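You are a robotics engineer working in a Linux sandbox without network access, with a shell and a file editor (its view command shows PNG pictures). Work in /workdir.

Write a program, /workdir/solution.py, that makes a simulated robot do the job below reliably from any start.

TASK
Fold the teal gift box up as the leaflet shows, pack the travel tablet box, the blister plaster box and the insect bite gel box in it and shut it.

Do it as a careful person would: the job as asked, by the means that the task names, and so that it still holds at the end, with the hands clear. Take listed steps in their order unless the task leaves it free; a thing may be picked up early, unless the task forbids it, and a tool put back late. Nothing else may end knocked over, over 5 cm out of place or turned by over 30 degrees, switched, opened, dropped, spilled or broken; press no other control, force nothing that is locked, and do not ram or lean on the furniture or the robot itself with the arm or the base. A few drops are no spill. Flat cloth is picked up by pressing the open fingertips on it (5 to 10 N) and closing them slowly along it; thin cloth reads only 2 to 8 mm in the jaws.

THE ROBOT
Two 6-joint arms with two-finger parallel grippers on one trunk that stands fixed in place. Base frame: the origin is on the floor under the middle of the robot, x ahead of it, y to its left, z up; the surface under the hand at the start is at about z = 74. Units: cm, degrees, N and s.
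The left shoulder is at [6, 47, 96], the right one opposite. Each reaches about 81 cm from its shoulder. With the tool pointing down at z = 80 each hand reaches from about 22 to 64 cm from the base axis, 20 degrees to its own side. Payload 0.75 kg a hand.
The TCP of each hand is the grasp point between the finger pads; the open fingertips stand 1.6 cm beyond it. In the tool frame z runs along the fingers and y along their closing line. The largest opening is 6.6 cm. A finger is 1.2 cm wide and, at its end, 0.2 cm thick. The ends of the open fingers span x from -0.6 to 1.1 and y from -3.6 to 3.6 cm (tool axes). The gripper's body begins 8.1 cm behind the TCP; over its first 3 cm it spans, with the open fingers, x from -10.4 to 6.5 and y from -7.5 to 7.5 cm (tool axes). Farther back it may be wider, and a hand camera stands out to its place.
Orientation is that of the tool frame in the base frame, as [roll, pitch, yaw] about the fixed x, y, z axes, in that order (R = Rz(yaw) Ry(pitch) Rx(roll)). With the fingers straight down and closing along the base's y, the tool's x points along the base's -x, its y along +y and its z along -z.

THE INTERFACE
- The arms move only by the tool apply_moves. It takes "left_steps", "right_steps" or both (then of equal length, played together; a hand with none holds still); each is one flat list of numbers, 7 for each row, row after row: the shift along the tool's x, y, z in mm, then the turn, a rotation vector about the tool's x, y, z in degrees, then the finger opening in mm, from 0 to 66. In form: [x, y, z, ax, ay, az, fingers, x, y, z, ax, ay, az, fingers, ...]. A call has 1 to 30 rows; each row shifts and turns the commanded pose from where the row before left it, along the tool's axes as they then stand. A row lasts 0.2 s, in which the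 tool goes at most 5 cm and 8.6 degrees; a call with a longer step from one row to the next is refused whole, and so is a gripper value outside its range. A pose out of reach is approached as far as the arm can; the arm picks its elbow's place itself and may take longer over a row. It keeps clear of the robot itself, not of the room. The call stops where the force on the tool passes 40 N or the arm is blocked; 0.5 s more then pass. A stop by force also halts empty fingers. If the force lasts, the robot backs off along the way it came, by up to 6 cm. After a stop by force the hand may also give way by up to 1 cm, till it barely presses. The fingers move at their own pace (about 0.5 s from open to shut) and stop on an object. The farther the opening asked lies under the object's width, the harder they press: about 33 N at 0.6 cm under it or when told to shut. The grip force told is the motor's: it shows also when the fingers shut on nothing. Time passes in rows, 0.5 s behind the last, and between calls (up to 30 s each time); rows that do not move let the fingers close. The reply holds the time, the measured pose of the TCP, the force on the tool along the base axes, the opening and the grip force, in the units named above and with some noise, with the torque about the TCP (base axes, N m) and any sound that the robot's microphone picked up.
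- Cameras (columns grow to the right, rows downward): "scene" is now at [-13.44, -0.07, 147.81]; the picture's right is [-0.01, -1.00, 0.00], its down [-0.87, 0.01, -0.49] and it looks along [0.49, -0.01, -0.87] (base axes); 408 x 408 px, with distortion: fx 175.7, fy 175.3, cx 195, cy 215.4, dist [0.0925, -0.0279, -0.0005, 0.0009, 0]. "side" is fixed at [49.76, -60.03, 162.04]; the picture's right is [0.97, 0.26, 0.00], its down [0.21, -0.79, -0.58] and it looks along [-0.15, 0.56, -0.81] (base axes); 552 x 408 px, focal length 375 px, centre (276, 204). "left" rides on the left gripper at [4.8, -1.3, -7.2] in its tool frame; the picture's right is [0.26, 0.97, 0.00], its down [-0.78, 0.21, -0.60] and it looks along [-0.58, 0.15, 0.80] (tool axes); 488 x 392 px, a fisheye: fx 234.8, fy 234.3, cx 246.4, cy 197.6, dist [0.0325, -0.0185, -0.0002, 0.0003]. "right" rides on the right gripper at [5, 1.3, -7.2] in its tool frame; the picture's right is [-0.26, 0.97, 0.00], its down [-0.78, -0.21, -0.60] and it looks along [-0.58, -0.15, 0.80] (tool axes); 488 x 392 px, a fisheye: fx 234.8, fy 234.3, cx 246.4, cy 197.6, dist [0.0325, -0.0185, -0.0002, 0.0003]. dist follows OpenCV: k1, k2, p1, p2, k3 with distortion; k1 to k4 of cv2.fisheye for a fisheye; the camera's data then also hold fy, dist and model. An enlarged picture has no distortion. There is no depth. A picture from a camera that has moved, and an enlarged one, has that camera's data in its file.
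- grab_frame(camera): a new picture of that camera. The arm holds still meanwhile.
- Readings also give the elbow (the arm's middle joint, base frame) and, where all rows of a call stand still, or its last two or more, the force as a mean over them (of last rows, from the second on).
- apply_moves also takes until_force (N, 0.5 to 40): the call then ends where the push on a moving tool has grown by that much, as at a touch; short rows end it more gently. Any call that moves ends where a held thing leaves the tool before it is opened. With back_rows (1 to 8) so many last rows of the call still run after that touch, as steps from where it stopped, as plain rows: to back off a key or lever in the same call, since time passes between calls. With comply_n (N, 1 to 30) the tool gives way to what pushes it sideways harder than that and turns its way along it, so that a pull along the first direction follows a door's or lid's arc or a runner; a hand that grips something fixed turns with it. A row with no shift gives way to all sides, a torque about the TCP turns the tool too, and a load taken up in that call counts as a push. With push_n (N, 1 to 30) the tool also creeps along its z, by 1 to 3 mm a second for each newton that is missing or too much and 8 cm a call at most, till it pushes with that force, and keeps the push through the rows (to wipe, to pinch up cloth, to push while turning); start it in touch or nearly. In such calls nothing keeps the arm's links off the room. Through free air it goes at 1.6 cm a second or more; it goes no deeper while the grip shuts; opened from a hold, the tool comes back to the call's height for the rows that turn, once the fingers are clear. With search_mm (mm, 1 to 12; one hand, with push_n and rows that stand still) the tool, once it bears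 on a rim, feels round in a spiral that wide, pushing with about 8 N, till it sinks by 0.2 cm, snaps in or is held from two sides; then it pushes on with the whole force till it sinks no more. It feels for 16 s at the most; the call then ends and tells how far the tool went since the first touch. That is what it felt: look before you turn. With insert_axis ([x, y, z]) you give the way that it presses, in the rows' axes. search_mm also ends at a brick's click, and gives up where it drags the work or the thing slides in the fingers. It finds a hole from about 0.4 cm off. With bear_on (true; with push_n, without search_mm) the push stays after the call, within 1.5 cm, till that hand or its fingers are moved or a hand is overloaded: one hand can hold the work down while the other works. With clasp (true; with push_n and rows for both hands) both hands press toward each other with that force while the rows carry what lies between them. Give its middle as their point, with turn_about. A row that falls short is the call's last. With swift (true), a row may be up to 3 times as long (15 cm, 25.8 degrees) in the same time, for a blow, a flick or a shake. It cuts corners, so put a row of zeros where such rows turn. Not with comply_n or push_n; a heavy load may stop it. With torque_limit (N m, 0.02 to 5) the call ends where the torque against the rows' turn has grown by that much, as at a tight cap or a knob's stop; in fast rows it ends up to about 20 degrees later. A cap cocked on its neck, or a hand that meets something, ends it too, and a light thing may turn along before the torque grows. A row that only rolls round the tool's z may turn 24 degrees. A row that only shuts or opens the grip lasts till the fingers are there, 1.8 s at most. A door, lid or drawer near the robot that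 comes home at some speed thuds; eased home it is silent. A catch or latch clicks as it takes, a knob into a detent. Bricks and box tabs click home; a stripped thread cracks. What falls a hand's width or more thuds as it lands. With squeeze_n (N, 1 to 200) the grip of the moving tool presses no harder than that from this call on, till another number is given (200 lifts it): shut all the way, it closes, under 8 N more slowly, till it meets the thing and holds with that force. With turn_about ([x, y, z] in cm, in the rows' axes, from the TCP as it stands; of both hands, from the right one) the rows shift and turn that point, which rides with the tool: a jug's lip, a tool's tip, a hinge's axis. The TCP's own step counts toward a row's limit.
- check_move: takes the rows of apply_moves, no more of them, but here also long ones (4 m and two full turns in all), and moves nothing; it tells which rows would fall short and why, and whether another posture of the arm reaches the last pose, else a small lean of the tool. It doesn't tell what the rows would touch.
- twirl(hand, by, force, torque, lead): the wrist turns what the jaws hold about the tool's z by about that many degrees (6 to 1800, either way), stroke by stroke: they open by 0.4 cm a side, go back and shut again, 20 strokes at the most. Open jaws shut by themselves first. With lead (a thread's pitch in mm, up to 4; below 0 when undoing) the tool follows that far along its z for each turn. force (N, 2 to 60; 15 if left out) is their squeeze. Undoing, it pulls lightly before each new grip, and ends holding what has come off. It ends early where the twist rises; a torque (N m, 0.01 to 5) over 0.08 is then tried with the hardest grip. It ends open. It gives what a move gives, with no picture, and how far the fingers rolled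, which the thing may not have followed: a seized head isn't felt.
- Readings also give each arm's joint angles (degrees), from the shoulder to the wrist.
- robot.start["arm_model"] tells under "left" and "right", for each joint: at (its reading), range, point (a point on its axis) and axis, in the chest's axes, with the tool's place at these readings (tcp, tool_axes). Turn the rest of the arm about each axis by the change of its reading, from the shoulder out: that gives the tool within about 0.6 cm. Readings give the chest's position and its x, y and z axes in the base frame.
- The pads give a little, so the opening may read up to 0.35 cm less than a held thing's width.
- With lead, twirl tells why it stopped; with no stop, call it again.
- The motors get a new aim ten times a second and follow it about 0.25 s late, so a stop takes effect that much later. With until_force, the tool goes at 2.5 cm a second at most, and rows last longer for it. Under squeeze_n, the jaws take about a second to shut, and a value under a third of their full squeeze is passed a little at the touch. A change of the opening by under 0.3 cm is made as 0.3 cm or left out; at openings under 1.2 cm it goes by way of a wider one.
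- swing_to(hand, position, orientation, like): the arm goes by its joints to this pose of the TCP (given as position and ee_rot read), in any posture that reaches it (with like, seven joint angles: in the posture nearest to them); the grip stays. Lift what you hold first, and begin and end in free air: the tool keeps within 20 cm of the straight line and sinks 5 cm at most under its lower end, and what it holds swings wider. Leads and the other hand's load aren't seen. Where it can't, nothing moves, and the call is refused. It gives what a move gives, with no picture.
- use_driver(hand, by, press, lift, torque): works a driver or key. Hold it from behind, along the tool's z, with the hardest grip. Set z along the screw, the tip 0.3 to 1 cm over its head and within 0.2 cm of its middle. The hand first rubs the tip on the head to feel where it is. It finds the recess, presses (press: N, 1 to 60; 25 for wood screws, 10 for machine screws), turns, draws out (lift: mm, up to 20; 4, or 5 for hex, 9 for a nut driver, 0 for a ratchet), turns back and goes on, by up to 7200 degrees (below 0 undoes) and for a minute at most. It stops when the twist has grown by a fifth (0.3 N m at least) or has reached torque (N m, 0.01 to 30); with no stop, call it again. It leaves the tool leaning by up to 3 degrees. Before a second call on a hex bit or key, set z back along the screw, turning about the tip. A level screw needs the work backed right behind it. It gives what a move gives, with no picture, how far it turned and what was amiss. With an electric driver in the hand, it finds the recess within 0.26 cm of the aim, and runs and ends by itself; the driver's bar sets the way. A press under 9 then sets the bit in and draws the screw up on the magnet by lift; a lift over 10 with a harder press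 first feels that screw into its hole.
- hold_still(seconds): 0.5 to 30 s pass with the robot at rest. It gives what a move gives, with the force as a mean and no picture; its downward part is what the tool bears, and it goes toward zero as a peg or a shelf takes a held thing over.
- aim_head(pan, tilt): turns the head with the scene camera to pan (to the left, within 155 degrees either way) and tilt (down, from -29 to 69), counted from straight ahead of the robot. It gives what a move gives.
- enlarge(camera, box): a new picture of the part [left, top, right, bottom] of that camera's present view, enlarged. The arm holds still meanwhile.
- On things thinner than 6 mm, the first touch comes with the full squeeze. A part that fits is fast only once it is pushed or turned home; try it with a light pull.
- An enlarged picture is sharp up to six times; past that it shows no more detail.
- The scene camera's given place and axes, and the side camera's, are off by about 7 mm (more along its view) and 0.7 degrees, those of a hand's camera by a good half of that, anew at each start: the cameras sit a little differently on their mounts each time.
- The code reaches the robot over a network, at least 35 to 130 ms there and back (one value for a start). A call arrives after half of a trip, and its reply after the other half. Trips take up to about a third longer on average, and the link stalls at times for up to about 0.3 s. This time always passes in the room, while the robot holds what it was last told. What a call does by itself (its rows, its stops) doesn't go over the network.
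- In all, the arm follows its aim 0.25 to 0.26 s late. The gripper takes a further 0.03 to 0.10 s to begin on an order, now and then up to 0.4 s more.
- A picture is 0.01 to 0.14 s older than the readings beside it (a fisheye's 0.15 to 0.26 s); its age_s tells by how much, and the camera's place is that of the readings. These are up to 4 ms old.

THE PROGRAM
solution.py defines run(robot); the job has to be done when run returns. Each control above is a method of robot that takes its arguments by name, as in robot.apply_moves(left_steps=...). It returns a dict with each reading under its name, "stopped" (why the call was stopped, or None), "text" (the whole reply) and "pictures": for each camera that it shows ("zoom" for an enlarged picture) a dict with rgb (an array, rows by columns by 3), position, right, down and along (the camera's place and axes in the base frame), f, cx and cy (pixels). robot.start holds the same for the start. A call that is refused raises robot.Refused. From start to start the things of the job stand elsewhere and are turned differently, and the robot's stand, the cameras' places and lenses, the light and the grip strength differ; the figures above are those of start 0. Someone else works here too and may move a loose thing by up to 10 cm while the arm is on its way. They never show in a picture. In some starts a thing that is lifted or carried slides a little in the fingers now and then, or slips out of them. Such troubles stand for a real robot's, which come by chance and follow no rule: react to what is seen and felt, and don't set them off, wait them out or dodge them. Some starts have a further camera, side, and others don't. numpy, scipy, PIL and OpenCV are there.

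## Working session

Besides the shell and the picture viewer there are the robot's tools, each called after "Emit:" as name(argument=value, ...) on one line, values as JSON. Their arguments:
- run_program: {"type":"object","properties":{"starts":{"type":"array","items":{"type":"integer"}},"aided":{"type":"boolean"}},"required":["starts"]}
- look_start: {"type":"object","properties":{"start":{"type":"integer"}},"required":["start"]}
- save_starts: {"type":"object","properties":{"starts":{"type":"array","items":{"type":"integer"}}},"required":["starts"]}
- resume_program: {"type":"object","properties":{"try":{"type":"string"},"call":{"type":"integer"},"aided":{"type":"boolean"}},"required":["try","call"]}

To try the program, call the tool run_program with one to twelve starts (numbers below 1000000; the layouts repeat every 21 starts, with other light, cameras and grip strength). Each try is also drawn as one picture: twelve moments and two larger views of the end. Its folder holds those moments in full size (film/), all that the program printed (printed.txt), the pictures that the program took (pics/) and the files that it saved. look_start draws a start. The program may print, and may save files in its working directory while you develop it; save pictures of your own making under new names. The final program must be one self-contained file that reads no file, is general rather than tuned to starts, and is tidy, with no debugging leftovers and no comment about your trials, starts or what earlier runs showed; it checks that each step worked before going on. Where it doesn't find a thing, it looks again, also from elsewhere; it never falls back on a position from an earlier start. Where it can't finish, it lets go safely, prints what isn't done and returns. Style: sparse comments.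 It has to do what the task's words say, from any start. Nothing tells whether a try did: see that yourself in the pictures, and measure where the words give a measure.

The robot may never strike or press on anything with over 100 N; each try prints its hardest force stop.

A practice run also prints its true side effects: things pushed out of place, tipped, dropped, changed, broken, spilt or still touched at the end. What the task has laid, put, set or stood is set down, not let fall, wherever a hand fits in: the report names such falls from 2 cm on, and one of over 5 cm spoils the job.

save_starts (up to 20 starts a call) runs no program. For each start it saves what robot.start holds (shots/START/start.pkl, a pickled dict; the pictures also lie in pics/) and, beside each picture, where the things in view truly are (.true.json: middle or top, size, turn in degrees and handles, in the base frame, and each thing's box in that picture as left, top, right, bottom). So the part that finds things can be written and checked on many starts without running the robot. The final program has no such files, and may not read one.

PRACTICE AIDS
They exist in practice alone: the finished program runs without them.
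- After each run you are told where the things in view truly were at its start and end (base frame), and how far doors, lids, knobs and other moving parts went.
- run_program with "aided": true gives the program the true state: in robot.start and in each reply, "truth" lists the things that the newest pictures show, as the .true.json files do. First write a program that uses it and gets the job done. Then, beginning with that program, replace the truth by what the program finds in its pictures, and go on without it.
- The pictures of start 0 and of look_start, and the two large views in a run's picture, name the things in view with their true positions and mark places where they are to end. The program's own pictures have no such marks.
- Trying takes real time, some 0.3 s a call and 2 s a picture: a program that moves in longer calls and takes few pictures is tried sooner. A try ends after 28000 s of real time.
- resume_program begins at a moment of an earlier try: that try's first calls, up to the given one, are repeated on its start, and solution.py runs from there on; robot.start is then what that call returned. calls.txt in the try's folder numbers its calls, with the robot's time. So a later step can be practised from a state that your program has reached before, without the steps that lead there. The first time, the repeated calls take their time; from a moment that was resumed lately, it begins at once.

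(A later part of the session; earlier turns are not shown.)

```bash
cd /workdir && cmp solution.py release_095.py && echo same && wc solution.py && ls runs | tail -15 && python3 dev/lint.py
```

```text
same
 1891 11155 90896 solution.py
092_start2126
093_start2126
094_start2126
095_start4200
095_start4201
095_start4202
095_start4203
095_start4204
095_start4205
095_start4206
095_start4207
095_start4208
095_start4209
095_start4210
095_start4211
undefined set()
attr never read set()
self attr undefined set()
longest 127
```

```bash
cd /workdir && ls runs/095_start4205 && cat runs/095_start4205/printed.txt | head -50
```

```text
calls.txt
film
film.png
pics
printed.txt
solution.py
The gift box is folded, packed and shut.
```

View /workdir/runs/095_start4205/film.png

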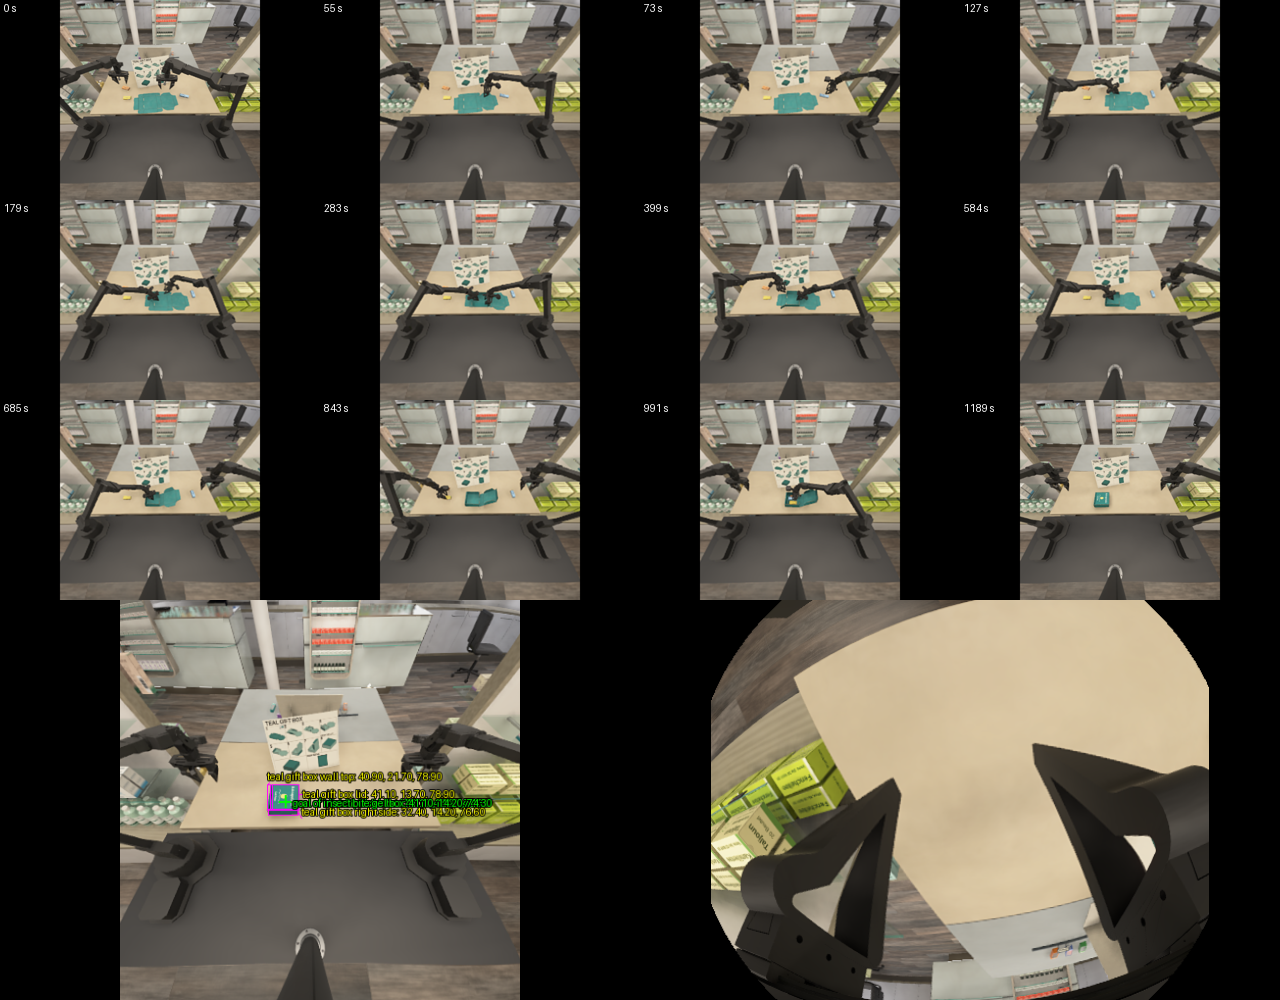

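Emit:
run_program(starts=[4212,4213,4214,4215,4216,4217,4218,4219,4220,4221])

```text
start 4212: the program ran to its end; ended at 1185 s after 581 calls; force stops 0; side effects: none; picture: runs/096_start4212/film.png
truly, at the start (base frame, cm): teal gift box middle [37.6, 12.8, 74.1], turned 167.0 degrees; travel tablet box middle [56.5, 27.7, 74.9], turned -34.0 degrees; teal gift box inside top [37.6, 12.6, 74.3], turned 167.0 degrees; blister plaster box middle [43.4, 50.9, 74.8], turned 146.0 degrees; insect bite gel box middle [50.2, -21.6, 75.0], turned 165.0 degrees; teal gift box lid middle [33.2, -6.3, 74.1], turned to -0.0 degrees (shut 90.0, open 0.0); teal gift box back wall middle [35.4, 3.0, 74.1], turned to -0.0 degrees (shut 90.0, open 0.0); teal gift box left lid wing middle [42.9, -8.9, 74.1], turned to 0.0 degrees (shut 90.0, open 0.0); teal gift box lid flap middle [31.2, -15.2, 74.1], turned to 0.0 degrees (shut 90.0, open 0.0); teal gift box right lid wing middle [23.4, -4.4, 74.1], turned to 0.0 degrees (shut 90.0, open 0.0); teal gift box left back ear middle [46.2, 0.6, 74.1], turned to 0.0 degrees (shut 90.0, open 0.0); teal gift box inner wall middle [41.1, 27.9, 74.1], turned to 0.0 degrees (shut 90.0, open 0.0); teal gift box right back ear middle [24.6, 5.5, 74.1], turned to 0.0 degrees (shut 90.0, open 0.0); teal gift box wall top middle [40.5, 25.3, 74.1], turned to -0.0 degrees (shut 90.0, open 0.0); teal gift box right front ear middle [29.2, 25.3, 74.1], turned to -0.0 degrees (shut 90.0, open 0.0); teal gift box front wall middle [39.9, 22.6, 74.1], turned to -0.0 degrees (shut 90.0, open 0.0)
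truly, at the end (base frame, cm): teal gift box middle [41.8, 3.2, 74.1], turned 177.0 degrees; travel tablet box middle [36.9, 2.9, 75.2], turned -95.0 degrees; teal gift box inside top [41.8, 3.1, 74.3], turned 177.0 degrees; blister plaster box middle [46.3, 1.5, 75.1], turned 87.0 degrees; insect bite gel box middle [41.6, 3.3, 75.3], turned -93.0 degrees; camomile tea box middle [42.5, -74.5, 84.0], turned -90.0 degrees; camomile tea box middle [49.8, -74.5, 84.0], turned -90.0 degrees; teal gift box wall top middle [42.2, 10.6, 78.9], turned to 90.8 degrees (shut 90.0, open 0.0); teal gift box right front ear middle [36.5, 10.8, 76.5], turned to 89.6 degrees (shut 90.0, open 0.0); teal gift box front wall middle [42.2, 10.9, 76.6], turned to 89.4 degrees (shut 90.0, open 0.0); teal gift box inner wall middle [42.1, 10.2, 76.6], turned to 88.4 degrees (shut 90.0, open 0.0); teal gift box lid flap middle [42.1, 9.8, 77.0], turned to 86.9 degrees (shut 90.0, open 0.0); teal gift box left front ear middle [47.9, 10.3, 76.6], turned to 89.6 degrees (shut 90.0, open 0.0); teal gift box back wall middle [41.5, -4.5, 76.6], turned to 87.4 degrees (shut 90.0, open 0.0); teal gift box right side middle [33.2, 3.6, 76.6], turned to 91.3 degrees (shut 90.0, open 0.0); teal gift box right back ear middle [35.6, -3.8, 76.5], turned to 89.5 degrees (shut 90.0, open 0.0)
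truly, parts that move: teal gift box lid turns from 90 (shut) to 0 (open) degrees: -0 at the start, -6.9 to 92.7 on the way, 92.7 at the end; teal gift box back wall turns from 90 (shut) to 0 (open) degrees: -0 at the start, -0 to 90.6 on the way, 87.4 at the end; teal gift box left lid wing turns from 90 (shut) to 0 (open) degrees: 0 at the start, -0.4 to 172 on the way, 94.9 at the end; teal gift box lid flap turns from 90 (shut) to 0 (open) degrees: 0 at the start, -25.6 to 103.8 on the way, 86.9 at the end; teal gift box right lid wing turns from 90 (shut) to 0 (open) degrees: 0 at the start, 0 to 172 on the way, 94.6 at the end; teal gift box left back ear turns from 90 (shut) to 0 (open) degrees: 0 at the start, -66.6 to 171.6 on the way, 89.4 at the end; teal gift box inner wall turns from 90 (shut) to 0 (open) degrees: 0 at the start, 0 to 109.5 on the way, 88.4 at the end; teal gift box right back ear turns from 90 (shut) to 0 (open) degrees: 0 at the start, -71.8 to 165.2 on the way, 89.5 at the end
Trouble in moving the travel tablet box aside: the travel tablet box is not in the jaws
The gift box is folded, packed and shut.

start 4213: the program ran to its end; ended at 1173 s after 569 calls; force stops 0; side effects: none; picture: runs/096_start4213/film.png
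truly, at the start (base frame, cm): teal gift box middle [37.7, 20.9, 74.1], turned 162.0 degrees; travel tablet box middle [40.9, 53.3, 74.9], turned -116.0 degrees; teal gift box inside top [37.7, 20.8, 74.3], turned 162.0 degrees; blister plaster box middle [54.4, 43.7, 74.8], turned -75.0 degrees; insect bite gel box middle [42.6, -26.7, 75.0], turned -46.0 degrees; teal gift box lid middle [31.7, 2.2, 74.1], turned to -0.0 degrees (shut 90.0, open 0.0); teal gift box lid flap middle [29.0, -6.4, 74.1], turned to 0.0 degrees (shut 90.0, open 0.0); teal gift box right lid wing middle [22.1, 5.0, 74.1], turned to 0.0 degrees (shut 90.0, open 0.0); teal gift box back wall middle [34.7, 11.3, 74.1], turned to -0.0 degrees (shut 90.0, open 0.0); teal gift box left lid wing middle [41.2, -1.1, 74.1], turned to 0.0 degrees (shut 90.0, open 0.0); teal gift box right back ear middle [24.1, 14.8, 74.1], turned to 0.0 degrees (shut 90.0, open 0.0); teal gift box inner wall middle [42.4, 35.7, 74.1], turned to -0.0 degrees (shut 90.0, open 0.0); teal gift box right front ear middle [30.3, 34.1, 74.1], turned to -0.0 degrees (shut 90.0, open 0.0); teal gift box left back ear middle [45.2, 8.0, 74.1], turned to 0.0 degrees (shut 90.0, open 0.0); teal gift box wall top middle [41.6, 33.1, 74.1], turned to -0.0 degrees (shut 90.0, open 0.0); teal gift box front wall middle [40.8, 30.5, 74.1], turned to -0.0 degrees (shut 90.0, open 0.0)
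truly, at the end (base frame, cm): teal gift box middle [41.1, 3.0, 74.1], turned 175.0 degrees; travel tablet box middle [36.3, 3.2, 75.2], turned 84.0 degrees; teal gift box inside top [41.1, 2.9, 74.3], turned 175.0 degrees; blister plaster box middle [45.7, 2.0, 75.1], turned -96.0 degrees; insect bite gel box middle [40.9, 2.9, 75.3], turned 85.0 degrees; camomile tea box middle [42.5, -74.5, 84.0], turned -90.0 degrees; camomile tea box middle [49.8, -74.5, 84.0], turned -90.0 degrees; teal gift box wall top middle [41.7, 10.4, 78.9], turned to 90.8 degrees (shut 90.0, open 0.0); teal gift box right front ear middle [36.1, 10.8, 76.5], turned to 89.6 degrees (shut 90.0, open 0.0); teal gift box front wall middle [41.7, 10.7, 76.6], turned to 89.4 degrees (shut 90.0, open 0.0); teal gift box inner wall middle [41.7, 10.0, 76.6], turned to 88.4 degrees (shut 90.0, open 0.0); teal gift box lid flap middle [41.6, 9.5, 77.0], turned to 86.9 degrees (shut 90.0, open 0.0); teal gift box left front ear middle [47.4, 9.9, 76.5], turned to 89.6 degrees (shut 90.0, open 0.0); teal gift box back wall middle [40.5, -4.7, 76.6], turned to 87.4 degrees (shut 90.0, open 0.0); teal gift box right side middle [32.5, 3.7, 76.6], turned to 91.5 degrees (shut 90.0, open 0.0); teal gift box right back ear middle [34.6, -3.8, 76.5], turned to 89.5 degrees (shut 90.0, open 0.0)
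truly, parts that move: teal gift box lid turns from 90 (shut) to 0 (open) degrees: -0 at the start, -5.3 to 92.7 on the way, 92.7 at the end; teal gift box lid flap turns from 90 (shut) to 0 (open) degrees: 0 at the start, -26.5 to 104.9 on the way, 86.9 at the end; teal gift box right lid wing turns from 90 (shut) to 0 (open) degrees: 0 at the start, 0 to 172 on the way, 94.4 at the end; teal gift box back wall turns from 90 (shut) to 0 (open) degrees: -0 at the start, -0 to 90.6 on the way, 87.4 at the end; teal gift box left lid wing turns from 90 (shut) to 0 (open) degrees: 0 at the start, -0.5 to 172 on the way, 94.4 at the end; teal gift box right back ear turns from 90 (shut) to 0 (open) degrees: 0 at the start, -75.8 to 171.5 on the way, 89.5 at the end; teal gift box inner wall turns from 90 (shut) to 0 (open) degrees: -0 at the start, -0.1 to 109.2 on the way, 88.4 at the end; teal gift box right front ear turns from 90 (shut) to 0 (open) degrees: -0 at the start, -75.9 to 164.2 on the way, 89.6 at the end
The gift box is folded, packed and shut.

start 4214: the program ran to its end; ended at 1164 s after 606 calls; force stops 0; side effects: none; picture: runs/096_start4214/film.png
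truly, at the start (base frame, cm): teal gift box middle [47.8, -6.8, 74.1], turned -168.0 degrees; travel tablet box middle [38.5, 18.0, 74.9], turned 108.0 degrees; teal gift box inside top [47.8, -7.0, 74.3], turned -168.0 degrees; blister plaster box middle [63.7, 19.7, 74.8], turned -22.0 degrees; insect bite gel box middle [36.0, -43.1, 75.0], turned 122.0 degrees; teal gift box right side middle [37.0, -9.1, 74.1], turned to 0.0 degrees (shut 90.0, open 0.0); teal gift box right back ear middle [39.1, -18.9, 74.1], turned to 0.0 degrees (shut 90.0, open 0.0); teal gift box right front ear middle [34.9, 1.0, 74.1], turned to -0.0 degrees (shut 90.0, open 0.0); teal gift box right lid wing middle [42.1, -28.4, 74.1], turned to 0.0 degrees (shut 90.0, open 0.0); teal gift box back wall middle [49.9, -16.7, 74.1], turned to -0.0 degrees (shut 90.0, open 0.0); teal gift box front wall middle [45.7, 3.1, 74.1], turned to -0.0 degrees (shut 90.0, open 0.0); teal gift box inner wall middle [44.6, 8.4, 74.1], turned to 0.0 degrees (shut 90.0, open 0.0); teal gift box wall top middle [45.2, 5.7, 74.1], turned to -0.0 degrees (shut 90.0, open 0.0); teal gift box lid middle [51.8, -26.0, 74.1], turned to 0.0 degrees (shut 90.0, open 0.0); teal gift box left side middle [58.6, -4.5, 74.1], turned to 0.0 degrees (shut 90.0, open 0.0); teal gift box left back ear middle [60.7, -14.3, 74.1], turned to 0.0 degrees (shut 90.0, open 0.0)
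truly, at the end (base frame, cm): teal gift box middle [42.0, 2.7, 74.1], turned 178.0 degrees; travel tablet box middle [37.2, 1.5, 75.2], turned 87.0 degrees; teal gift box inside top [42.0, 2.5, 74.3], turned 178.0 degrees; blister plaster box middle [46.4, 1.6, 75.1], turned -93.0 degrees; insect bite gel box middle [41.9, 2.5, 75.3], turned -92.0 degrees; teal gift box wall top middle [42.3, 10.1, 78.9], turned to 91.3 degrees (shut 90.0, open 0.0); teal gift box right front ear middle [36.6, 10.2, 76.5], turned to 89.6 degrees (shut 90.0, open 0.0); teal gift box front wall middle [42.3, 10.4, 76.6], turned to 89.4 degrees (shut 90.0, open 0.0); teal gift box inner wall middle [42.3, 9.7, 76.6], turned to 88.0 degrees (shut 90.0, open 0.0); teal gift box lid flap middle [42.2, 9.2, 77.0], turned to 86.8 degrees (shut 90.0, open 0.0); teal gift box left front ear middle [47.9, 9.9, 76.5], turned to 89.6 degrees (shut 90.0, open 0.0); teal gift box back wall middle [41.8, -5.0, 76.6], turned to 87.4 degrees (shut 90.0, open 0.0); teal gift box right back ear middle [35.9, -4.4, 76.5], turned to 89.5 degrees (shut 90.0, open 0.0)
truly, parts that move: teal gift box right side turns from 90 (shut) to 0 (open) degrees: 0 at the start, 0 to 159.7 on the way, 91.4 at the end; teal gift box right back ear turns from 90 (shut) to 0 (open) degrees: 0 at the start, -74.3 to 170.4 on the way, 89.5 at the end; teal gift box right front ear turns from 90 (shut) to 0 (open) degrees: -0 at the start, -74.4 to 163.3 on the way, 89.6 at the end; teal gift box right lid wing turns from 90 (shut) to 0 (open) degrees: 0 at the start, 0 to 172 on the way, 94.3 at the end; teal gift box back wall turns from 90 (shut) to 0 (open) degrees: -0 at the start, -0 to 90.6 on the way, 87.4 at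 the end; teal gift box front wall turns from 90 (shut) to 0 (open) degrees: -0 at the start, -0.1 to 90.6 on the way, 89.4 at the end; teal gift box inner wall turns from 90 (shut) to 0 (open) degrees: 0 at the start, 0 to 111.2 on the way, 88 at the end; teal gift box wall top turns from 90 (shut) to 0 (open) degrees: -0 at the start, -0 to 97.5 on the way, 91.3 at the end
The gift box is folded, packed and shut.

start 4215: the program ran to its end; ended at 1190 s after 601 calls; force stops 0; side effects: none; picture: runs/096_start4215/film.png
truly, at the start (base frame, cm): teal gift box middle [47.9, -13.2, 74.1], turned -163.0 degrees; travel tablet box middle [33.3, 10.5, 74.9], turned 92.0 degrees; teal gift box inside top [48.0, -13.4, 74.3], turned -163.0 degrees; blister plaster box middle [44.5, 22.5, 74.8], turned -127.0 degrees; insect bite gel box middle [44.5, -48.8, 75.0], turned -83.0 degrees; teal gift box right back ear middle [40.4, -26.1, 74.1], turned to 0.0 degrees (shut 90.0, open 0.0); teal gift box right side middle [37.4, -16.5, 74.1], turned to 0.0 degrees (shut 90.0, open 0.0); teal gift box right lid wing middle [44.3, -35.3, 74.1], turned to 0.0 degrees (shut 90.0, open 0.0); teal gift box back wall middle [50.9, -22.9, 74.1], turned to -0.0 degrees (shut 90.0, open 0.0); teal gift box right front ear middle [34.3, -6.8, 74.1], turned to -0.0 degrees (shut 90.0, open 0.0); teal gift box lid middle [53.8, -32.0, 74.1], turned to 0.0 degrees (shut 90.0, open 0.0); teal gift box front wall middle [44.9, -3.6, 74.1], turned to -0.0 degrees (shut 90.0, open 0.0); teal gift box inner wall middle [43.3, 1.6, 74.1], turned to 0.0 degrees (shut 90.0, open 0.0); teal gift box wall top middle [44.1, -1.0, 74.1], turned to -0.0 degrees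 (shut 90.0, open 0.0); teal gift box left back ear middle [61.5, -19.5, 74.1], turned to 0.0 degrees (shut 90.0, open 0.0); teal gift box left side middle [58.5, -10.0, 74.1], turned to 0.0 degrees (shut 90.0, open 0.0)
truly, at the end (base frame, cm): teal gift box middle [42.1, 3.0, 74.1], turned 177.0 degrees; travel tablet box middle [37.2, 2.9, 75.2], turned 85.0 degrees; teal gift box inside top [42.0, 2.9, 74.3], turned 177.0 degrees; blister plaster box middle [46.6, 2.3, 75.1], turned 87.0 degrees; insect bite gel box middle [41.9, 2.8, 75.3], turned 86.0 degrees; face cream pot middle [42.7, 61.7, 110.9], turned -81.0 degrees; teal gift box wall top middle [42.5, 10.4, 78.9], turned to 90.7 degrees (shut 90.0, open 0.0); teal gift box right front ear middle [36.8, 10.7, 76.5], turned to 89.6 degrees (shut 90.0, open 0.0); teal gift box front wall middle [42.5, 10.7, 76.6], turned to 89.4 degrees (shut 90.0, open 0.0); teal gift box inner wall middle [42.5, 10.0, 76.6], turned to 89.1 degrees (shut 90.0, open 0.0); teal gift box lid flap middle [42.4, 9.6, 77.0], turned to 86.2 degrees (shut 90.0, open 0.0); teal gift box left front ear middle [48.1, 10.0, 76.5], turned to 89.6 degrees (shut 90.0, open 0.0); teal gift box lid middle [42.0, 2.3, 78.9], turned to 92.7 degrees (shut 90.0, open 0.0); teal gift box right side middle [33.5, 3.5, 76.6], turned to 91.5 degrees (shut 90.0, open 0.0); teal gift box right lid wing middle [34.0, 3.1, 77.1], turned to 95.3 degrees (shut 90.0, open 0.0); teal gift box left lid wing middle [50.1, 2.2, 77.1], turned to 94.6 degrees (shut 90.0, open 0.0)
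truly, parts that move: teal gift box right back ear turns from 90 (shut) to 0 (open) degrees: 0 at the start, -74.6 to 169.4 on the way, 89.5 at the end; teal gift box right side turns from 90 (shut) to 0 (open) degrees: 0 at the start, 0 to 159.9 on the way, 91.5 at the end; teal gift box right lid wing turns from 90 (shut) to 0 (open) degrees: 0 at the start, 0 to 172 on the way, 95.3 at the end; teal gift box back wall turns from 90 (shut) to 0 (open) degrees: -0 at the start, -0 to 90.6 on the way, 87.2 at the end; teal gift box right front ear turns from 90 (shut) to 0 (open) degrees: -0 at the start, -75 to 166.9 on the way, 89.6 at the end; teal gift box lid turns from 90 (shut) to 0 (open) degrees: 0 at the start, -1.3 to 92.8 on the way, 92.7 at the end; teal gift box front wall turns from 90 (shut) to 0 (open) degrees: -0 at the start, -0.1 to 90.6 on the way, 89.4 at the end; teal gift box inner wall turns from 90 (shut) to 0 (open) degrees: 0 at the start, -0.1 to 110 on the way, 89.1 at the end
The gift box is folded, packed and shut.

start 4216: the program ran to its end; ended at 1186 s after 594 calls; force stops 0; side effects: none; picture: runs/096_start4216/film.png
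truly, at the start (base frame, cm): teal gift box middle [45.5, -2.2, 74.1], turned -179.0 degrees; travel tablet box middle [44.3, 32.6, 74.9], turned -141.0 degrees; teal gift box inside top [45.5, -2.3, 74.3], turned -179.0 degrees; blister plaster box middle [69.4, 16.2, 74.8], turned -66.0 degrees; insect bite gel box middle [60.0, -39.3, 75.0], turned -90.0 degrees; teal gift box right back ear middle [34.6, -12.4, 74.1], turned to 0.0 degrees (shut 90.0, open 0.0); teal gift box right side middle [34.4, -2.4, 74.1], turned to -0.0 degrees (shut 90.0, open 0.0); teal gift box right lid wing middle [35.8, -22.3, 74.1], turned to 0.0 degrees (shut 90.0, open 0.0); teal gift box back wall middle [45.7, -12.2, 74.1], turned to -0.0 degrees (shut 90.0, open 0.0); teal gift box lid middle [45.8, -21.8, 74.1], turned to 0.0 degrees (shut 90.0, open 0.0); teal gift box right front ear middle [34.3, 7.9, 74.1], turned to -0.0 degrees (shut 90.0, open 0.0); teal gift box front wall middle [45.3, 7.9, 74.1], turned to -0.0 degrees (shut 90.0, open 0.0); teal gift box left back ear middle [56.7, -12.0, 74.1], turned to 0.0 degrees (shut 90.0, open 0.0); teal gift box wall top middle [45.3, 10.6, 74.1], turned to -0.0 degrees (shut 90.0, open 0.0); teal gift box lid flap middle [46.0, -30.9, 74.1], turned to 0.0 degrees (shut 90.0, open 0.0); teal gift box left side middle [56.6, -2.0, 74.1], turned to 0.0 degrees (shut 90.0, open 0.0)
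truly, at the end (base frame, cm): teal gift box middle [43.6, 3.9, 74.1], turned 179.0 degrees; travel tablet box middle [38.6, 3.6, 75.2], turned 87.0 degrees; teal gift box inside top [43.6, 3.8, 74.3], turned 179.0 degrees; blister plaster box middle [48.1, 3.7, 75.1], turned -92.0 degrees; insect bite gel box middle [43.4, 3.7, 75.3], turned -92.0 degrees; face cream pot middle [52.7, 71.7, 110.9], turned -81.0 degrees; teal gift box wall top middle [43.7, 11.3, 78.9], turned to 90.6 degrees (shut 90.0, open 0.0); teal gift box right front ear middle [38.0, 11.4, 76.5], turned to 89.6 degrees (shut 90.0, open 0.0); teal gift box front wall middle [43.7, 11.6, 76.6], turned to 89.4 degrees (shut 90.0, open 0.0); teal gift box inner wall middle [43.7, 10.9, 76.6], turned to 88.5 degrees (shut 90.0, open 0.0); teal gift box lid flap middle [43.7, 10.5, 77.0], turned to 86.9 degrees (shut 90.0, open 0.0); teal gift box left front ear middle [49.4, 11.2, 76.5], turned to 89.6 degrees (shut 90.0, open 0.0); teal gift box right side middle [35.0, 4.2, 76.6], turned to 91.1 degrees (shut 90.0, open 0.0); teal gift box right lid wing middle [35.5, 3.7, 77.1], turned to 94.9 degrees (shut 90.0, open 0.0); teal gift box lid middle [43.5, 3.2, 78.9], turned to 92.7 degrees (shut 90.0, open 0.0)
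truly, parts that move: teal gift box right back ear turns from 90 (shut) to 0 (open) degrees: 0 at the start, -69.9 to 161.6 on the way, 89.5 at the end; teal gift box right side turns from 90 (shut) to 0 (open) degrees: -0 at the start, -0.3 to 158.5 on the way, 91.1 at the end; teal gift box right lid wing turns from 90 (shut) to 0 (open) degrees: 0 at the start, -0.1 to 172 on the way, 94.9 at the end; teal gift box back wall turns from 90 (shut) to 0 (open) degrees: -0 at the start, -0 to 90.5 on the way, 87.2 at the end; teal gift box lid turns from 90 (shut) to 0 (open) degrees: 0 at the start, -4.2 to 92.7 on the way, 92.7 at the end; teal gift box right front ear turns from 90 (shut) to 0 (open) degrees: -0 at the start, -69.9 to 169.4 on the way, 89.6 at the end; teal gift box front wall turns from 90 (shut) to 0 (open) degrees: -0 at the start, -0.1 to 90.5 on the way, 89.4 at the end; teal gift box left back ear turns from 90 (shut) to 0 (open) degrees: 0 at the start, -64.8 to 168.3 on the way, 89.4 at the end
The gift box is folded, packed and shut.

start 4217: the program ran to its end; ended at 1154 s after 566 calls; force stops 0; side effects: none; picture: runs/096_start4217/film.png
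truly, at the start (base frame, cm): teal gift box middle [48.2, -14.9, 74.1], turned 10.0 degrees; travel tablet box middle [39.7, 25.9, 74.9], turned 83.0 degrees; teal gift box inside top [48.2, -14.7, 74.3], turned 10.0 degrees; blister plaster box middle [50.1, 24.6, 74.8], turned 20.0 degrees; insect bite gel box middle [57.8, -40.2, 75.0], turned 109.0 degrees; teal gift box left side middle [37.3, -16.7, 74.1], turned to 0.0 degrees (shut 90.0, open 0.0); teal gift box left front ear middle [39.1, -26.8, 74.1], turned to -0.0 degrees (shut 90.0, open 0.0); teal gift box lid flap middle [43.3, 13.4, 74.1], turned to 0.0 degrees (shut 90.0, open 0.0); teal gift box left lid wing middle [34.9, 3.1, 74.1], turned to 0.0 degrees (shut 90.0, open 0.0); teal gift box front wall middle [49.9, -24.8, 74.1], turned to -0.0 degrees (shut 90.0, open 0.0); teal gift box left back ear middle [35.6, -6.9, 74.1], turned to 0.0 degrees (shut 90.0, open 0.0); teal gift box wall top middle [50.4, -27.5, 74.1], turned to -0.0 degrees (shut 90.0, open 0.0); teal gift box lid middle [44.8, 4.5, 74.1], turned to 0.0 degrees (shut 90.0, open 0.0); teal gift box inner wall middle [50.8, -30.1, 74.1], turned to 0.0 degrees (shut 90.0, open 0.0); teal gift box back wall middle [46.5, -4.9, 74.1], turned to -0.0 degrees (shut 90.0, open 0.0); teal gift box right lid wing middle [54.7, 6.5, 74.1], turned to 0.0 degrees (shut 90.0, open 0.0)
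truly, at the end (base frame, cm): teal gift box middle [41.9, -3.0, 74.1], turned 5.0 degrees; travel tablet box middle [37.0, -3.3, 75.2], turned 95.0 degrees; teal gift box inside top [41.9, -2.8, 74.3], turned 5.0 degrees; blister plaster box middle [46.4, -2.5, 75.1], turned -84.0 degrees; insect bite gel box middle [41.7, -2.7, 75.3], turned -84.0 degrees; teal gift box wall top middle [42.6, -10.3, 79.0], turned to 90.5 degrees (shut 90.0, open 0.0); teal gift box left front ear middle [36.9, -10.9, 76.6], turned to 89.6 degrees (shut 90.0, open 0.0); teal gift box front wall middle [42.7, -10.7, 76.6], turned to 89.4 degrees (shut 90.0, open 0.0); teal gift box inner wall middle [42.6, -10.0, 76.6], turned to 88.7 degrees (shut 90.0, open 0.0); teal gift box lid flap middle [42.6, -9.5, 77.0], turned to 86.9 degrees (shut 90.0, open 0.0); teal gift box right front ear middle [48.3, -9.8, 76.5], turned to 89.6 degrees (shut 90.0, open 0.0); teal gift box back wall middle [41.2, 4.7, 76.6], turned to 87.4 degrees (shut 90.0, open 0.0); teal gift box left back ear middle [35.3, 3.7, 76.6], turned to 89.4 degrees (shut 90.0, open 0.0); teal gift box right back ear middle [47.2, 4.9, 76.5], turned to 89.4 degrees (shut 90.0, open 0.0); teal gift box left side middle [33.3, -3.8, 76.6], turned to 89.3 degrees (shut 90.0, open 0.0); teal gift box left lid wing middle [33.9, -3.4, 77.1], turned to 93.5 degrees (shut 90.0, open 0.0)
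truly, parts that move: teal gift box left side turns from 90 (shut) to 0 (open) degrees: 0 at the start, 0 to 148 on the way, 89.3 at the end; teal gift box left front ear turns from 90 (shut) to 0 (open) degrees: -0 at the start, -32.4 to 171.3 on the way, 89.6 at the end; teal gift box lid flap turns from 90 (shut) to 0 (open) degrees: 0 at the start, -21.9 to 105.5 on the way, 86.9 at the end; teal gift box left lid wing turns from 90 (shut) to 0 (open) degrees: 0 at the start, 0 to 172 on the way, 93.5 at the end; teal gift box front wall turns from 90 (shut) to 0 (open) degrees: -0 at the start, -0.1 to 90.5 on the way, 89.4 at the end; teal gift box left back ear turns from 90 (shut) to 0 (open) degrees: 0 at the start, -32.3 to 163.8 on the way, 89.4 at the end; teal gift box wall top turns from 90 (shut) to 0 (open) degrees: -0 at the start, -1 to 97.5 on the way, 90.5 at the end; teal gift box lid turns from 90 (shut) to 0 (open) degrees: 0 at the start, -16.7 to 92.7 on the way, 92.7 at the end
The gift box is folded, packed and shut.

start 4218: the program ran to its end; ended at 67 s after 40 calls; force stops 0; side effects: none; picture: runs/096_start4218/film.png
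truly, at the start (base frame, cm): teal gift box middle [48.9, 2.5, 74.1], turned 162.0 degrees; travel tablet box middle [44.8, 34.2, 74.9], turned 46.0 degrees; teal gift box inside top [48.8, 2.3, 74.3], turned 162.0 degrees; blister plaster box middle [40.8, 21.6, 74.8], turned 18.0 degrees; insect bite gel box middle [52.7, -42.9, 75.0], turned -141.0 degrees; teal gift box right lid wing middle [33.1, -13.3, 74.1], turned to 0.0 degrees (shut 90.0, open 0.0); teal gift box right back ear middle [35.3, -3.6, 74.1], turned to 0.0 degrees (shut 90.0, open 0.0); teal gift box lid middle [42.7, -16.2, 74.1], turned to 0.0 degrees (shut 90.0, open 0.0); teal gift box back wall middle [45.7, -7.1, 74.1], turned to -0.0 degrees (shut 90.0, open 0.0); teal gift box lid flap middle [39.9, -24.8, 74.1], turned to 0.0 degrees (shut 90.0, open 0.0); teal gift box right front ear middle [41.6, 15.7, 74.1], turned to -0.0 degrees (shut 90.0, open 0.0); teal gift box right side middle [38.4, 6.0, 74.1], turned to 0.0 degrees (shut 90.0, open 0.0); teal gift box left lid wing middle [52.2, -19.6, 74.1], turned to 0.0 degrees (shut 90.0, open 0.0); teal gift box left back ear middle [56.2, -10.5, 74.1], turned to 0.0 degrees (shut 90.0, open 0.0); teal gift box front wall middle [52.0, 12.1, 74.1], turned to -0.0 degrees (shut 90.0, open 0.0); teal gift box wall top middle [52.9, 14.7, 74.1], turned to -0.0 degrees (shut 90.0, open 0.0)
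truly, at the end (base frame, cm): teal gift box middle [48.9, 2.5, 74.1], turned 162.0 degrees; travel tablet box middle [44.8, 34.2, 74.9], turned 46.0 degrees; teal gift box inside top [48.8, 2.3, 74.3], turned 162.0 degrees; blister plaster box middle [40.8, 21.6, 74.8], turned 18.0 degrees; insect bite gel box middle [52.7, -42.9, 75.0], turned -141.0 degrees; teal gift box lid flap middle [39.9, -24.8, 74.1], turned to 0.0 degrees (shut 90.0, open 0.0); teal gift box lid middle [42.7, -16.2, 74.1], turned to 0.0 degrees (shut 90.0, open 0.0); teal gift box right front ear middle [41.6, 15.7, 74.1], turned to -0.0 degrees (shut 90.0, open 0.0); teal gift box left lid wing middle [52.2, -19.6, 74.1], turned to 0.0 degrees (shut 90.0, open 0.0); teal gift box right lid wing middle [33.1, -13.3, 74.1], turned to 0.0 degrees (shut 90.0, open 0.0); teal gift box inner wall middle [53.7, 17.2, 74.1], turned to 0.0 degrees (shut 90.0, open 0.0); teal gift box wall top middle [52.9, 14.7, 74.1], turned to -0.0 degrees (shut 90.0, open 0.0); teal gift box front wall middle [52.0, 12.1, 74.1], turned to -0.0 degrees (shut 90.0, open 0.0); teal gift box right side middle [38.4, 6.0, 74.1], turned to 0.0 degrees (shut 90.0, open 0.0); teal gift box back wall middle [45.7, -7.1, 74.1], turned to -0.0 degrees (shut 90.0, open 0.0); teal gift box left back ear middle [56.2, -10.5, 74.1], turned to 0.0 degrees (shut 90.0, open 0.0)
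truly, parts that move: teal gift box right lid wing turns from 90 (shut) to 0 (open) degrees: 0 at the start, 0 to 0 on the way, 0 at the end; teal gift box right back ear turns from 90 (shut) to 0 (open) degrees: 0 at the start, 0 to 0 on the way, 0 at the end; teal gift box lid turns from 90 (shut) to 0 (open) degrees: 0 at the start, 0 to 0 on the way, 0 at the end; teal gift box back wall turns from 90 (shut) to 0 (open) degrees: -0 at the start, -0 to -0 on the way, -0 at the end; teal gift box lid flap turns from 90 (shut) to 0 (open) degrees: 0 at the start, 0 to 0 on the way, 0 at the end; teal gift box right front ear turns from 90 (shut) to 0 (open) degrees: -0 at the start, -0 to -0 on the way, -0 at the end; teal gift box right side turns from 90 (shut) to 0 (open) degrees: 0 at the start, 0 to 0 on the way, 0 at the end; teal gift box left lid wing turns from 90 (shut) to 0 (open) degrees: 0 at the start, 0 to 0 on the way, 0 at the end
Gave up at: measuring the head camera. Not done: finding the blank, clearing the work place, centring the blank, folding the sides, folding the ears, folding the front wall, folding the back wall, bending the wings and the flap, packing the cartons, shutting the lid.

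start 4219: the program ran to its end; ended at 1114 s after 551 calls; force stops 0; side effects: none; picture: runs/096_start4219/film.png
truly, at the start (base frame, cm): teal gift box middle [39.5, 0.3, 74.1], turned -151.0 degrees; travel tablet box middle [40.7, 24.6, 74.9], turned -54.0 degrees; teal gift box inside top [39.6, 0.1, 74.3], turned -151.0 degrees; blister plaster box middle [55.4, 32.5, 74.8], turned 143.0 degrees; insect bite gel box middle [51.2, -42.7, 75.0], turned -169.0 degrees; teal gift box right back ear middle [34.8, -13.9, 74.1], turned to 0.0 degrees (shut 90.0, open 0.0); teal gift box right lid wing middle [40.6, -22.0, 74.1], turned to 0.0 degrees (shut 90.0, open 0.0); teal gift box back wall middle [44.5, -8.5, 74.1], turned to -0.0 degrees (shut 90.0, open 0.0); teal gift box lid middle [49.2, -16.8, 74.1], turned to 0.0 degrees (shut 90.0, open 0.0); teal gift box right side middle [29.9, -5.1, 74.1], turned to 0.0 degrees (shut 90.0, open 0.0); teal gift box inner wall middle [31.9, 13.8, 74.1], turned to 0.0 degrees (shut 90.0, open 0.0); teal gift box wall top middle [33.2, 11.5, 74.1], turned to -0.0 degrees (shut 90.0, open 0.0); teal gift box lid flap middle [53.6, -24.7, 74.1], turned to 0.0 degrees (shut 90.0, open 0.0); teal gift box front wall middle [34.6, 9.1, 74.1], turned to -0.0 degrees (shut 90.0, open 0.0); teal gift box left front ear middle [44.1, 14.6, 74.1], turned to -0.0 degrees (shut 90.0, open 0.0); teal gift box left lid wing middle [58.1, -12.1, 74.1], turned to 0.0 degrees (shut 90.0, open 0.0)
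truly, at the end (base frame, cm): teal gift box middle [41.4, 2.4, 74.1], turned -178.0 degrees; travel tablet box middle [36.5, 1.9, 75.2], turned -89.0 degrees; teal gift box inside top [41.4, 2.3, 74.3], turned -178.0 degrees; blister plaster box middle [45.9, 1.1, 75.1], turned 92.0 degrees; insect bite gel box middle [41.2, 2.0, 75.3], turned -88.0 degrees; teal gift box wall top middle [41.1, 9.8, 79.0], turned to 90.5 degrees (shut 90.0, open 0.0); teal gift box front wall middle [41.0, 10.1, 76.6], turned to 89.4 degrees (shut 90.0, open 0.0); teal gift box right front ear middle [35.4, 9.5, 76.5], turned to 89.6 degrees (shut 90.0, open 0.0); teal gift box inner wall middle [41.1, 9.4, 76.6], turned to 88.7 degrees (shut 90.0, open 0.0); teal gift box lid flap middle [41.1, 8.9, 77.0], turned to 86.9 degrees (shut 90.0, open 0.0); teal gift box left front ear middle [46.8, 10.0, 76.5], turned to 89.6 degrees (shut 90.0, open 0.0); zinc capsule box middle [41.9, -84.1, 111.0], turned -90.0 degrees; camomile tea box middle [42.5, -84.5, 84.0], turned -90.0 degrees; teal gift box right back ear middle [35.8, -5.1, 76.5], turned to 89.5 degrees (shut 90.0, open 0.0); teal gift box back wall middle [41.7, -5.3, 76.6], turned to 87.4 degrees (shut 90.0, open 0.0)
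truly, parts that move: teal gift box right back ear turns from 90 (shut) to 0 (open) degrees: 0 at the start, -75 to 169.8 on the way, 89.5 at the end; teal gift box right lid wing turns from 90 (shut) to 0 (open) degrees: 0 at the start, 0 to 172 on the way, 94.5 at the end; teal gift box back wall turns from 90 (shut) to 0 (open) degrees: -0 at the start, -0 to 90.6 on the way, 87.4 at the end; teal gift box lid turns from 90 (shut) to 0 (open) degrees: 0 at the start, -7.4 to 92.7 on the way, 92.7 at the end; teal gift box right side turns from 90 (shut) to 0 (open) degrees: 0 at the start, 0 to 159.9 on the way, 91.5 at the end; teal gift box inner wall turns from 90 (shut) to 0 (open) degrees: 0 at the start, 0 to 109.8 on the way, 88.7 at the end; teal gift box wall top turns from 90 (shut) to 0 (open) degrees: -0 at the start, -0.1 to 98.2 on the way, 90.5 at the end; teal gift box lid flap turns from 90 (shut) to 0 (open) degrees: 0 at the start, -24.5 to 103.5 on the way, 86.9 at the end
The gift box is folded, packed and shut.

start 4220: the program ran to its end; ended at 1196 s after 581 calls; force stops 0; side effects: none; picture: runs/096_start4220/film.png
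truly, at the start (base frame, cm): teal gift box middle [47.6, -3.1, 74.1], turned 179.0 degrees; travel tablet box middle [42.4, 22.7, 74.9], turned 59.0 degrees; teal gift box inside top [47.6, -3.3, 74.3], turned 179.0 degrees; blister plaster box middle [53.1, 29.0, 74.8], turned -9.0 degrees; insect bite gel box middle [59.3, -40.8, 75.0], turned 72.0 degrees; teal gift box right front ear middle [36.7, 7.3, 74.1], turned to -0.0 degrees (shut 90.0, open 0.0); teal gift box inner wall middle [47.9, 12.4, 74.1], turned to 0.0 degrees (shut 90.0, open 0.0); teal gift box wall top middle [47.8, 9.7, 74.1], turned to -0.0 degrees (shut 90.0, open 0.0); teal gift box front wall middle [47.8, 7.0, 74.1], turned to -0.0 degrees (shut 90.0, open 0.0); teal gift box right side middle [36.6, -2.9, 74.1], turned to 0.0 degrees (shut 90.0, open 0.0); teal gift box left front ear middle [58.8, 7.0, 74.1], turned to -0.0 degrees (shut 90.0, open 0.0); teal gift box right back ear middle [36.4, -13.0, 74.1], turned to 0.0 degrees (shut 90.0, open 0.0); teal gift box right lid wing middle [37.3, -22.9, 74.1], turned to 0.0 degrees (shut 90.0, open 0.0); teal gift box left side middle [58.7, -3.3, 74.1], turned to 0.0 degrees (shut 90.0, open 0.0); teal gift box back wall middle [47.5, -13.2, 74.1], turned to -0.0 degrees (shut 90.0, open 0.0); teal gift box lid middle [47.3, -22.7, 74.1], turned to 0.0 degrees (shut 90.0, open 0.0)
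truly, at the end (base frame, cm): teal gift box middle [43.7, 3.6, 74.1], turned 176.0 degrees; travel tablet box middle [38.9, 3.4, 75.2], turned 84.0 degrees; teal gift box inside top [43.7, 3.5, 74.3], turned 176.0 degrees; blister plaster box middle [48.1, 2.6, 75.1], turned -95.0 degrees; insect bite gel box middle [43.5, 3.7, 75.3], turned 86.0 degrees; face cream pot middle [52.7, 71.7, 110.9], turned -81.0 degrees; teal gift box wall top middle [44.3, 11.0, 78.9], turned to 91.2 degrees (shut 90.0, open 0.0); teal gift box right front ear middle [38.6, 11.3, 76.5], turned to 89.6 degrees (shut 90.0, open 0.0); teal gift box front wall middle [44.3, 11.3, 76.6], turned to 89.4 degrees (shut 90.0, open 0.0); teal gift box inner wall middle [44.2, 10.6, 76.6], turned to 87.9 degrees (shut 90.0, open 0.0); teal gift box lid flap middle [44.2, 10.1, 77.0], turned to 86.9 degrees (shut 90.0, open 0.0); teal gift box left front ear middle [49.9, 10.5, 76.5], turned to 89.6 degrees (shut 90.0, open 0.0); teal gift box right side middle [35.1, 4.2, 76.6], turned to 90.7 degrees (shut 90.0, open 0.0); teal gift box right lid wing middle [35.7, 3.8, 77.1], turned to 94.1 degrees (shut 90.0, open 0.0); teal gift box lid middle [43.7, 2.9, 78.9], turned to 92.7 degrees (shut 90.0, open 0.0)
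truly, parts that move: teal gift box right front ear turns from 90 (shut) to 0 (open) degrees: -0 at the start, -70.2 to 172 on the way, 89.6 at the end; teal gift box inner wall turns from 90 (shut) to 0 (open) degrees: 0 at the start, 0 to 109.7 on the way, 87.9 at the end; teal gift box wall top turns from 90 (shut) to 0 (open) degrees: -0 at the start, -0.1 to 97.7 on the way, 91.2 at the end; teal gift box front wall turns from 90 (shut) to 0 (open) degrees: -0 at the start, -0.1 to 90.6 on the way, 89.4 at the end; teal gift box right side turns from 90 (shut) to 0 (open) degrees: 0 at the start, 0 to 158.5 on the way, 90.7 at the end; teal gift box left front ear turns from 90 (shut) to 0 (open) degrees: -0 at the start, -69.5 to 164.1 on the way, 89.6 at the end; teal gift box right back ear turns from 90 (shut) to 0 (open) degrees: 0 at the start, -70.1 to 165.2 on the way, 89.4 at the end; teal gift box right lid wing turns from 90 (shut) to 0 (open) degrees: 0 at the start, 0 to 172 on the way, 94.1 at the end
Trouble in packing the insect bite gel box: the insect bite gel box is not in the jaws
The gift box is folded, packed and shut.

start 4221: the program ran to its end; ended at 1207 s after 569 calls; force stops 0; side effects: none; picture: runs/096_start4221/film.png
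truly, at the start (base frame, cm): teal gift box middle [38.7, 1.0, 74.1], turned 152.0 degrees; travel tablet box middle [56.6, 23.7, 74.9], turned -24.0 degrees; teal gift box inside top [38.7, 0.9, 74.3], turned 152.0 degrees; blister plaster box middle [52.3, 39.0, 74.8], turned 78.0 degrees; insect bite gel box middle [39.5, -39.9, 75.0], turned -15.0 degrees; teal gift box back wall middle [34.1, -7.9, 74.1], turned to -0.0 degrees (shut 90.0, open 0.0); teal gift box lid middle [29.6, -16.3, 74.1], turned to -0.0 degrees (shut 90.0, open 0.0); teal gift box right front ear middle [33.7, 15.2, 74.1], turned to -0.0 degrees (shut 90.0, open 0.0); teal gift box left back ear middle [43.9, -13.0, 74.1], turned to 0.0 degrees (shut 90.0, open 0.0); teal gift box left lid wing middle [38.3, -21.3, 74.1], turned to 0.0 degrees (shut 90.0, open 0.0); teal gift box right back ear middle [24.3, -2.7, 74.1], turned to 0.0 degrees (shut 90.0, open 0.0); teal gift box right lid wing middle [20.6, -11.9, 74.1], turned to 0.0 degrees (shut 90.0, open 0.0); teal gift box right side middle [28.9, 6.2, 74.1], turned to 0.0 degrees (shut 90.0, open 0.0); teal gift box lid flap middle [25.4, -24.4, 74.1], turned to 0.0 degrees (shut 90.0, open 0.0); teal gift box front wall middle [43.4, 9.9, 74.1], turned to -0.0 degrees (shut 90.0, open 0.0); teal gift box wall top middle [44.7, 12.4, 74.1], turned to -0.0 degrees (shut 90.0, open 0.0)
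truly, at the end (base frame, cm): teal gift box middle [41.1, 3.2, 74.1], turned 179.0 degrees; travel tablet box middle [36.4, 2.6, 75.2], turned -93.0 degrees; teal gift box inside top [41.1, 3.0, 74.3], turned 179.0 degrees; blister plaster box middle [45.7, 2.7, 75.1], turned -92.0 degrees; insect bite gel box middle [41.1, 3.4, 75.3], turned 89.0 degrees; teal gift box wall top middle [41.3, 10.5, 78.9], turned to 92.4 degrees (shut 90.0, open 0.0); teal gift box right front ear middle [35.5, 10.7, 76.6], turned to 89.6 degrees (shut 90.0, open 0.0); teal gift box front wall middle [41.3, 10.9, 76.6], turned to 89.4 degrees (shut 90.0, open 0.0); teal gift box inner wall middle [41.3, 10.2, 76.6], turned to 86.7 degrees (shut 90.0, open 0.0); teal gift box lid flap middle [41.3, 9.7, 77.0], turned to 86.9 degrees (shut 90.0, open 0.0); teal gift box left front ear middle [47.0, 10.4, 76.6], turned to 89.6 degrees (shut 90.0, open 0.0); camomile tea box middle [42.5, -84.5, 84.0], turned -90.0 degrees; teal gift box back wall middle [40.9, -4.6, 76.6], turned to 87.4 degrees (shut 90.0, open 0.0); teal gift box right back ear middle [35.0, -4.0, 76.6], turned to 89.4 degrees (shut 90.0, open 0.0); teal gift box lid middle [41.1, 2.5, 78.9], turned to 92.7 degrees (shut 90.0, open 0.0)
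truly, parts that move: teal gift box back wall turns from 90 (shut) to 0 (open) degrees: -0 at the start, -0 to 90.6 on the way, 87.4 at the end; teal gift box lid turns from 90 (shut) to 0 (open) degrees: -0 at the start, -9.7 to 92.7 on the way, 92.7 at the end; teal gift box right front ear turns from 90 (shut) to 0 (open) degrees: -0 at the start, -55.9 to 161 on the way, 89.6 at the end; teal gift box left back ear turns from 90 (shut) to 0 (open) degrees: 0 at the start, -66.4 to 167.9 on the way, 89.4 at the end; teal gift box left lid wing turns from 90 (shut) to 0 (open) degrees: 0 at the start, 0 to 172 on the way, 94.5 at the end; teal gift box right back ear turns from 90 (shut) to 0 (open) degrees: 0 at the start, -55.8 to 172 on the way, 89.4 at the end; teal gift box right lid wing turns from 90 (shut) to 0 (open) degrees: 0 at the start, -0.6 to 172 on the way, 94.2 at the end; teal gift box right side turns from 90 (shut) to 0 (open) degrees: 0 at the start, 0 to 154.6 on the way, 89.9 at the end
The gift box is folded, packed and shut.
```

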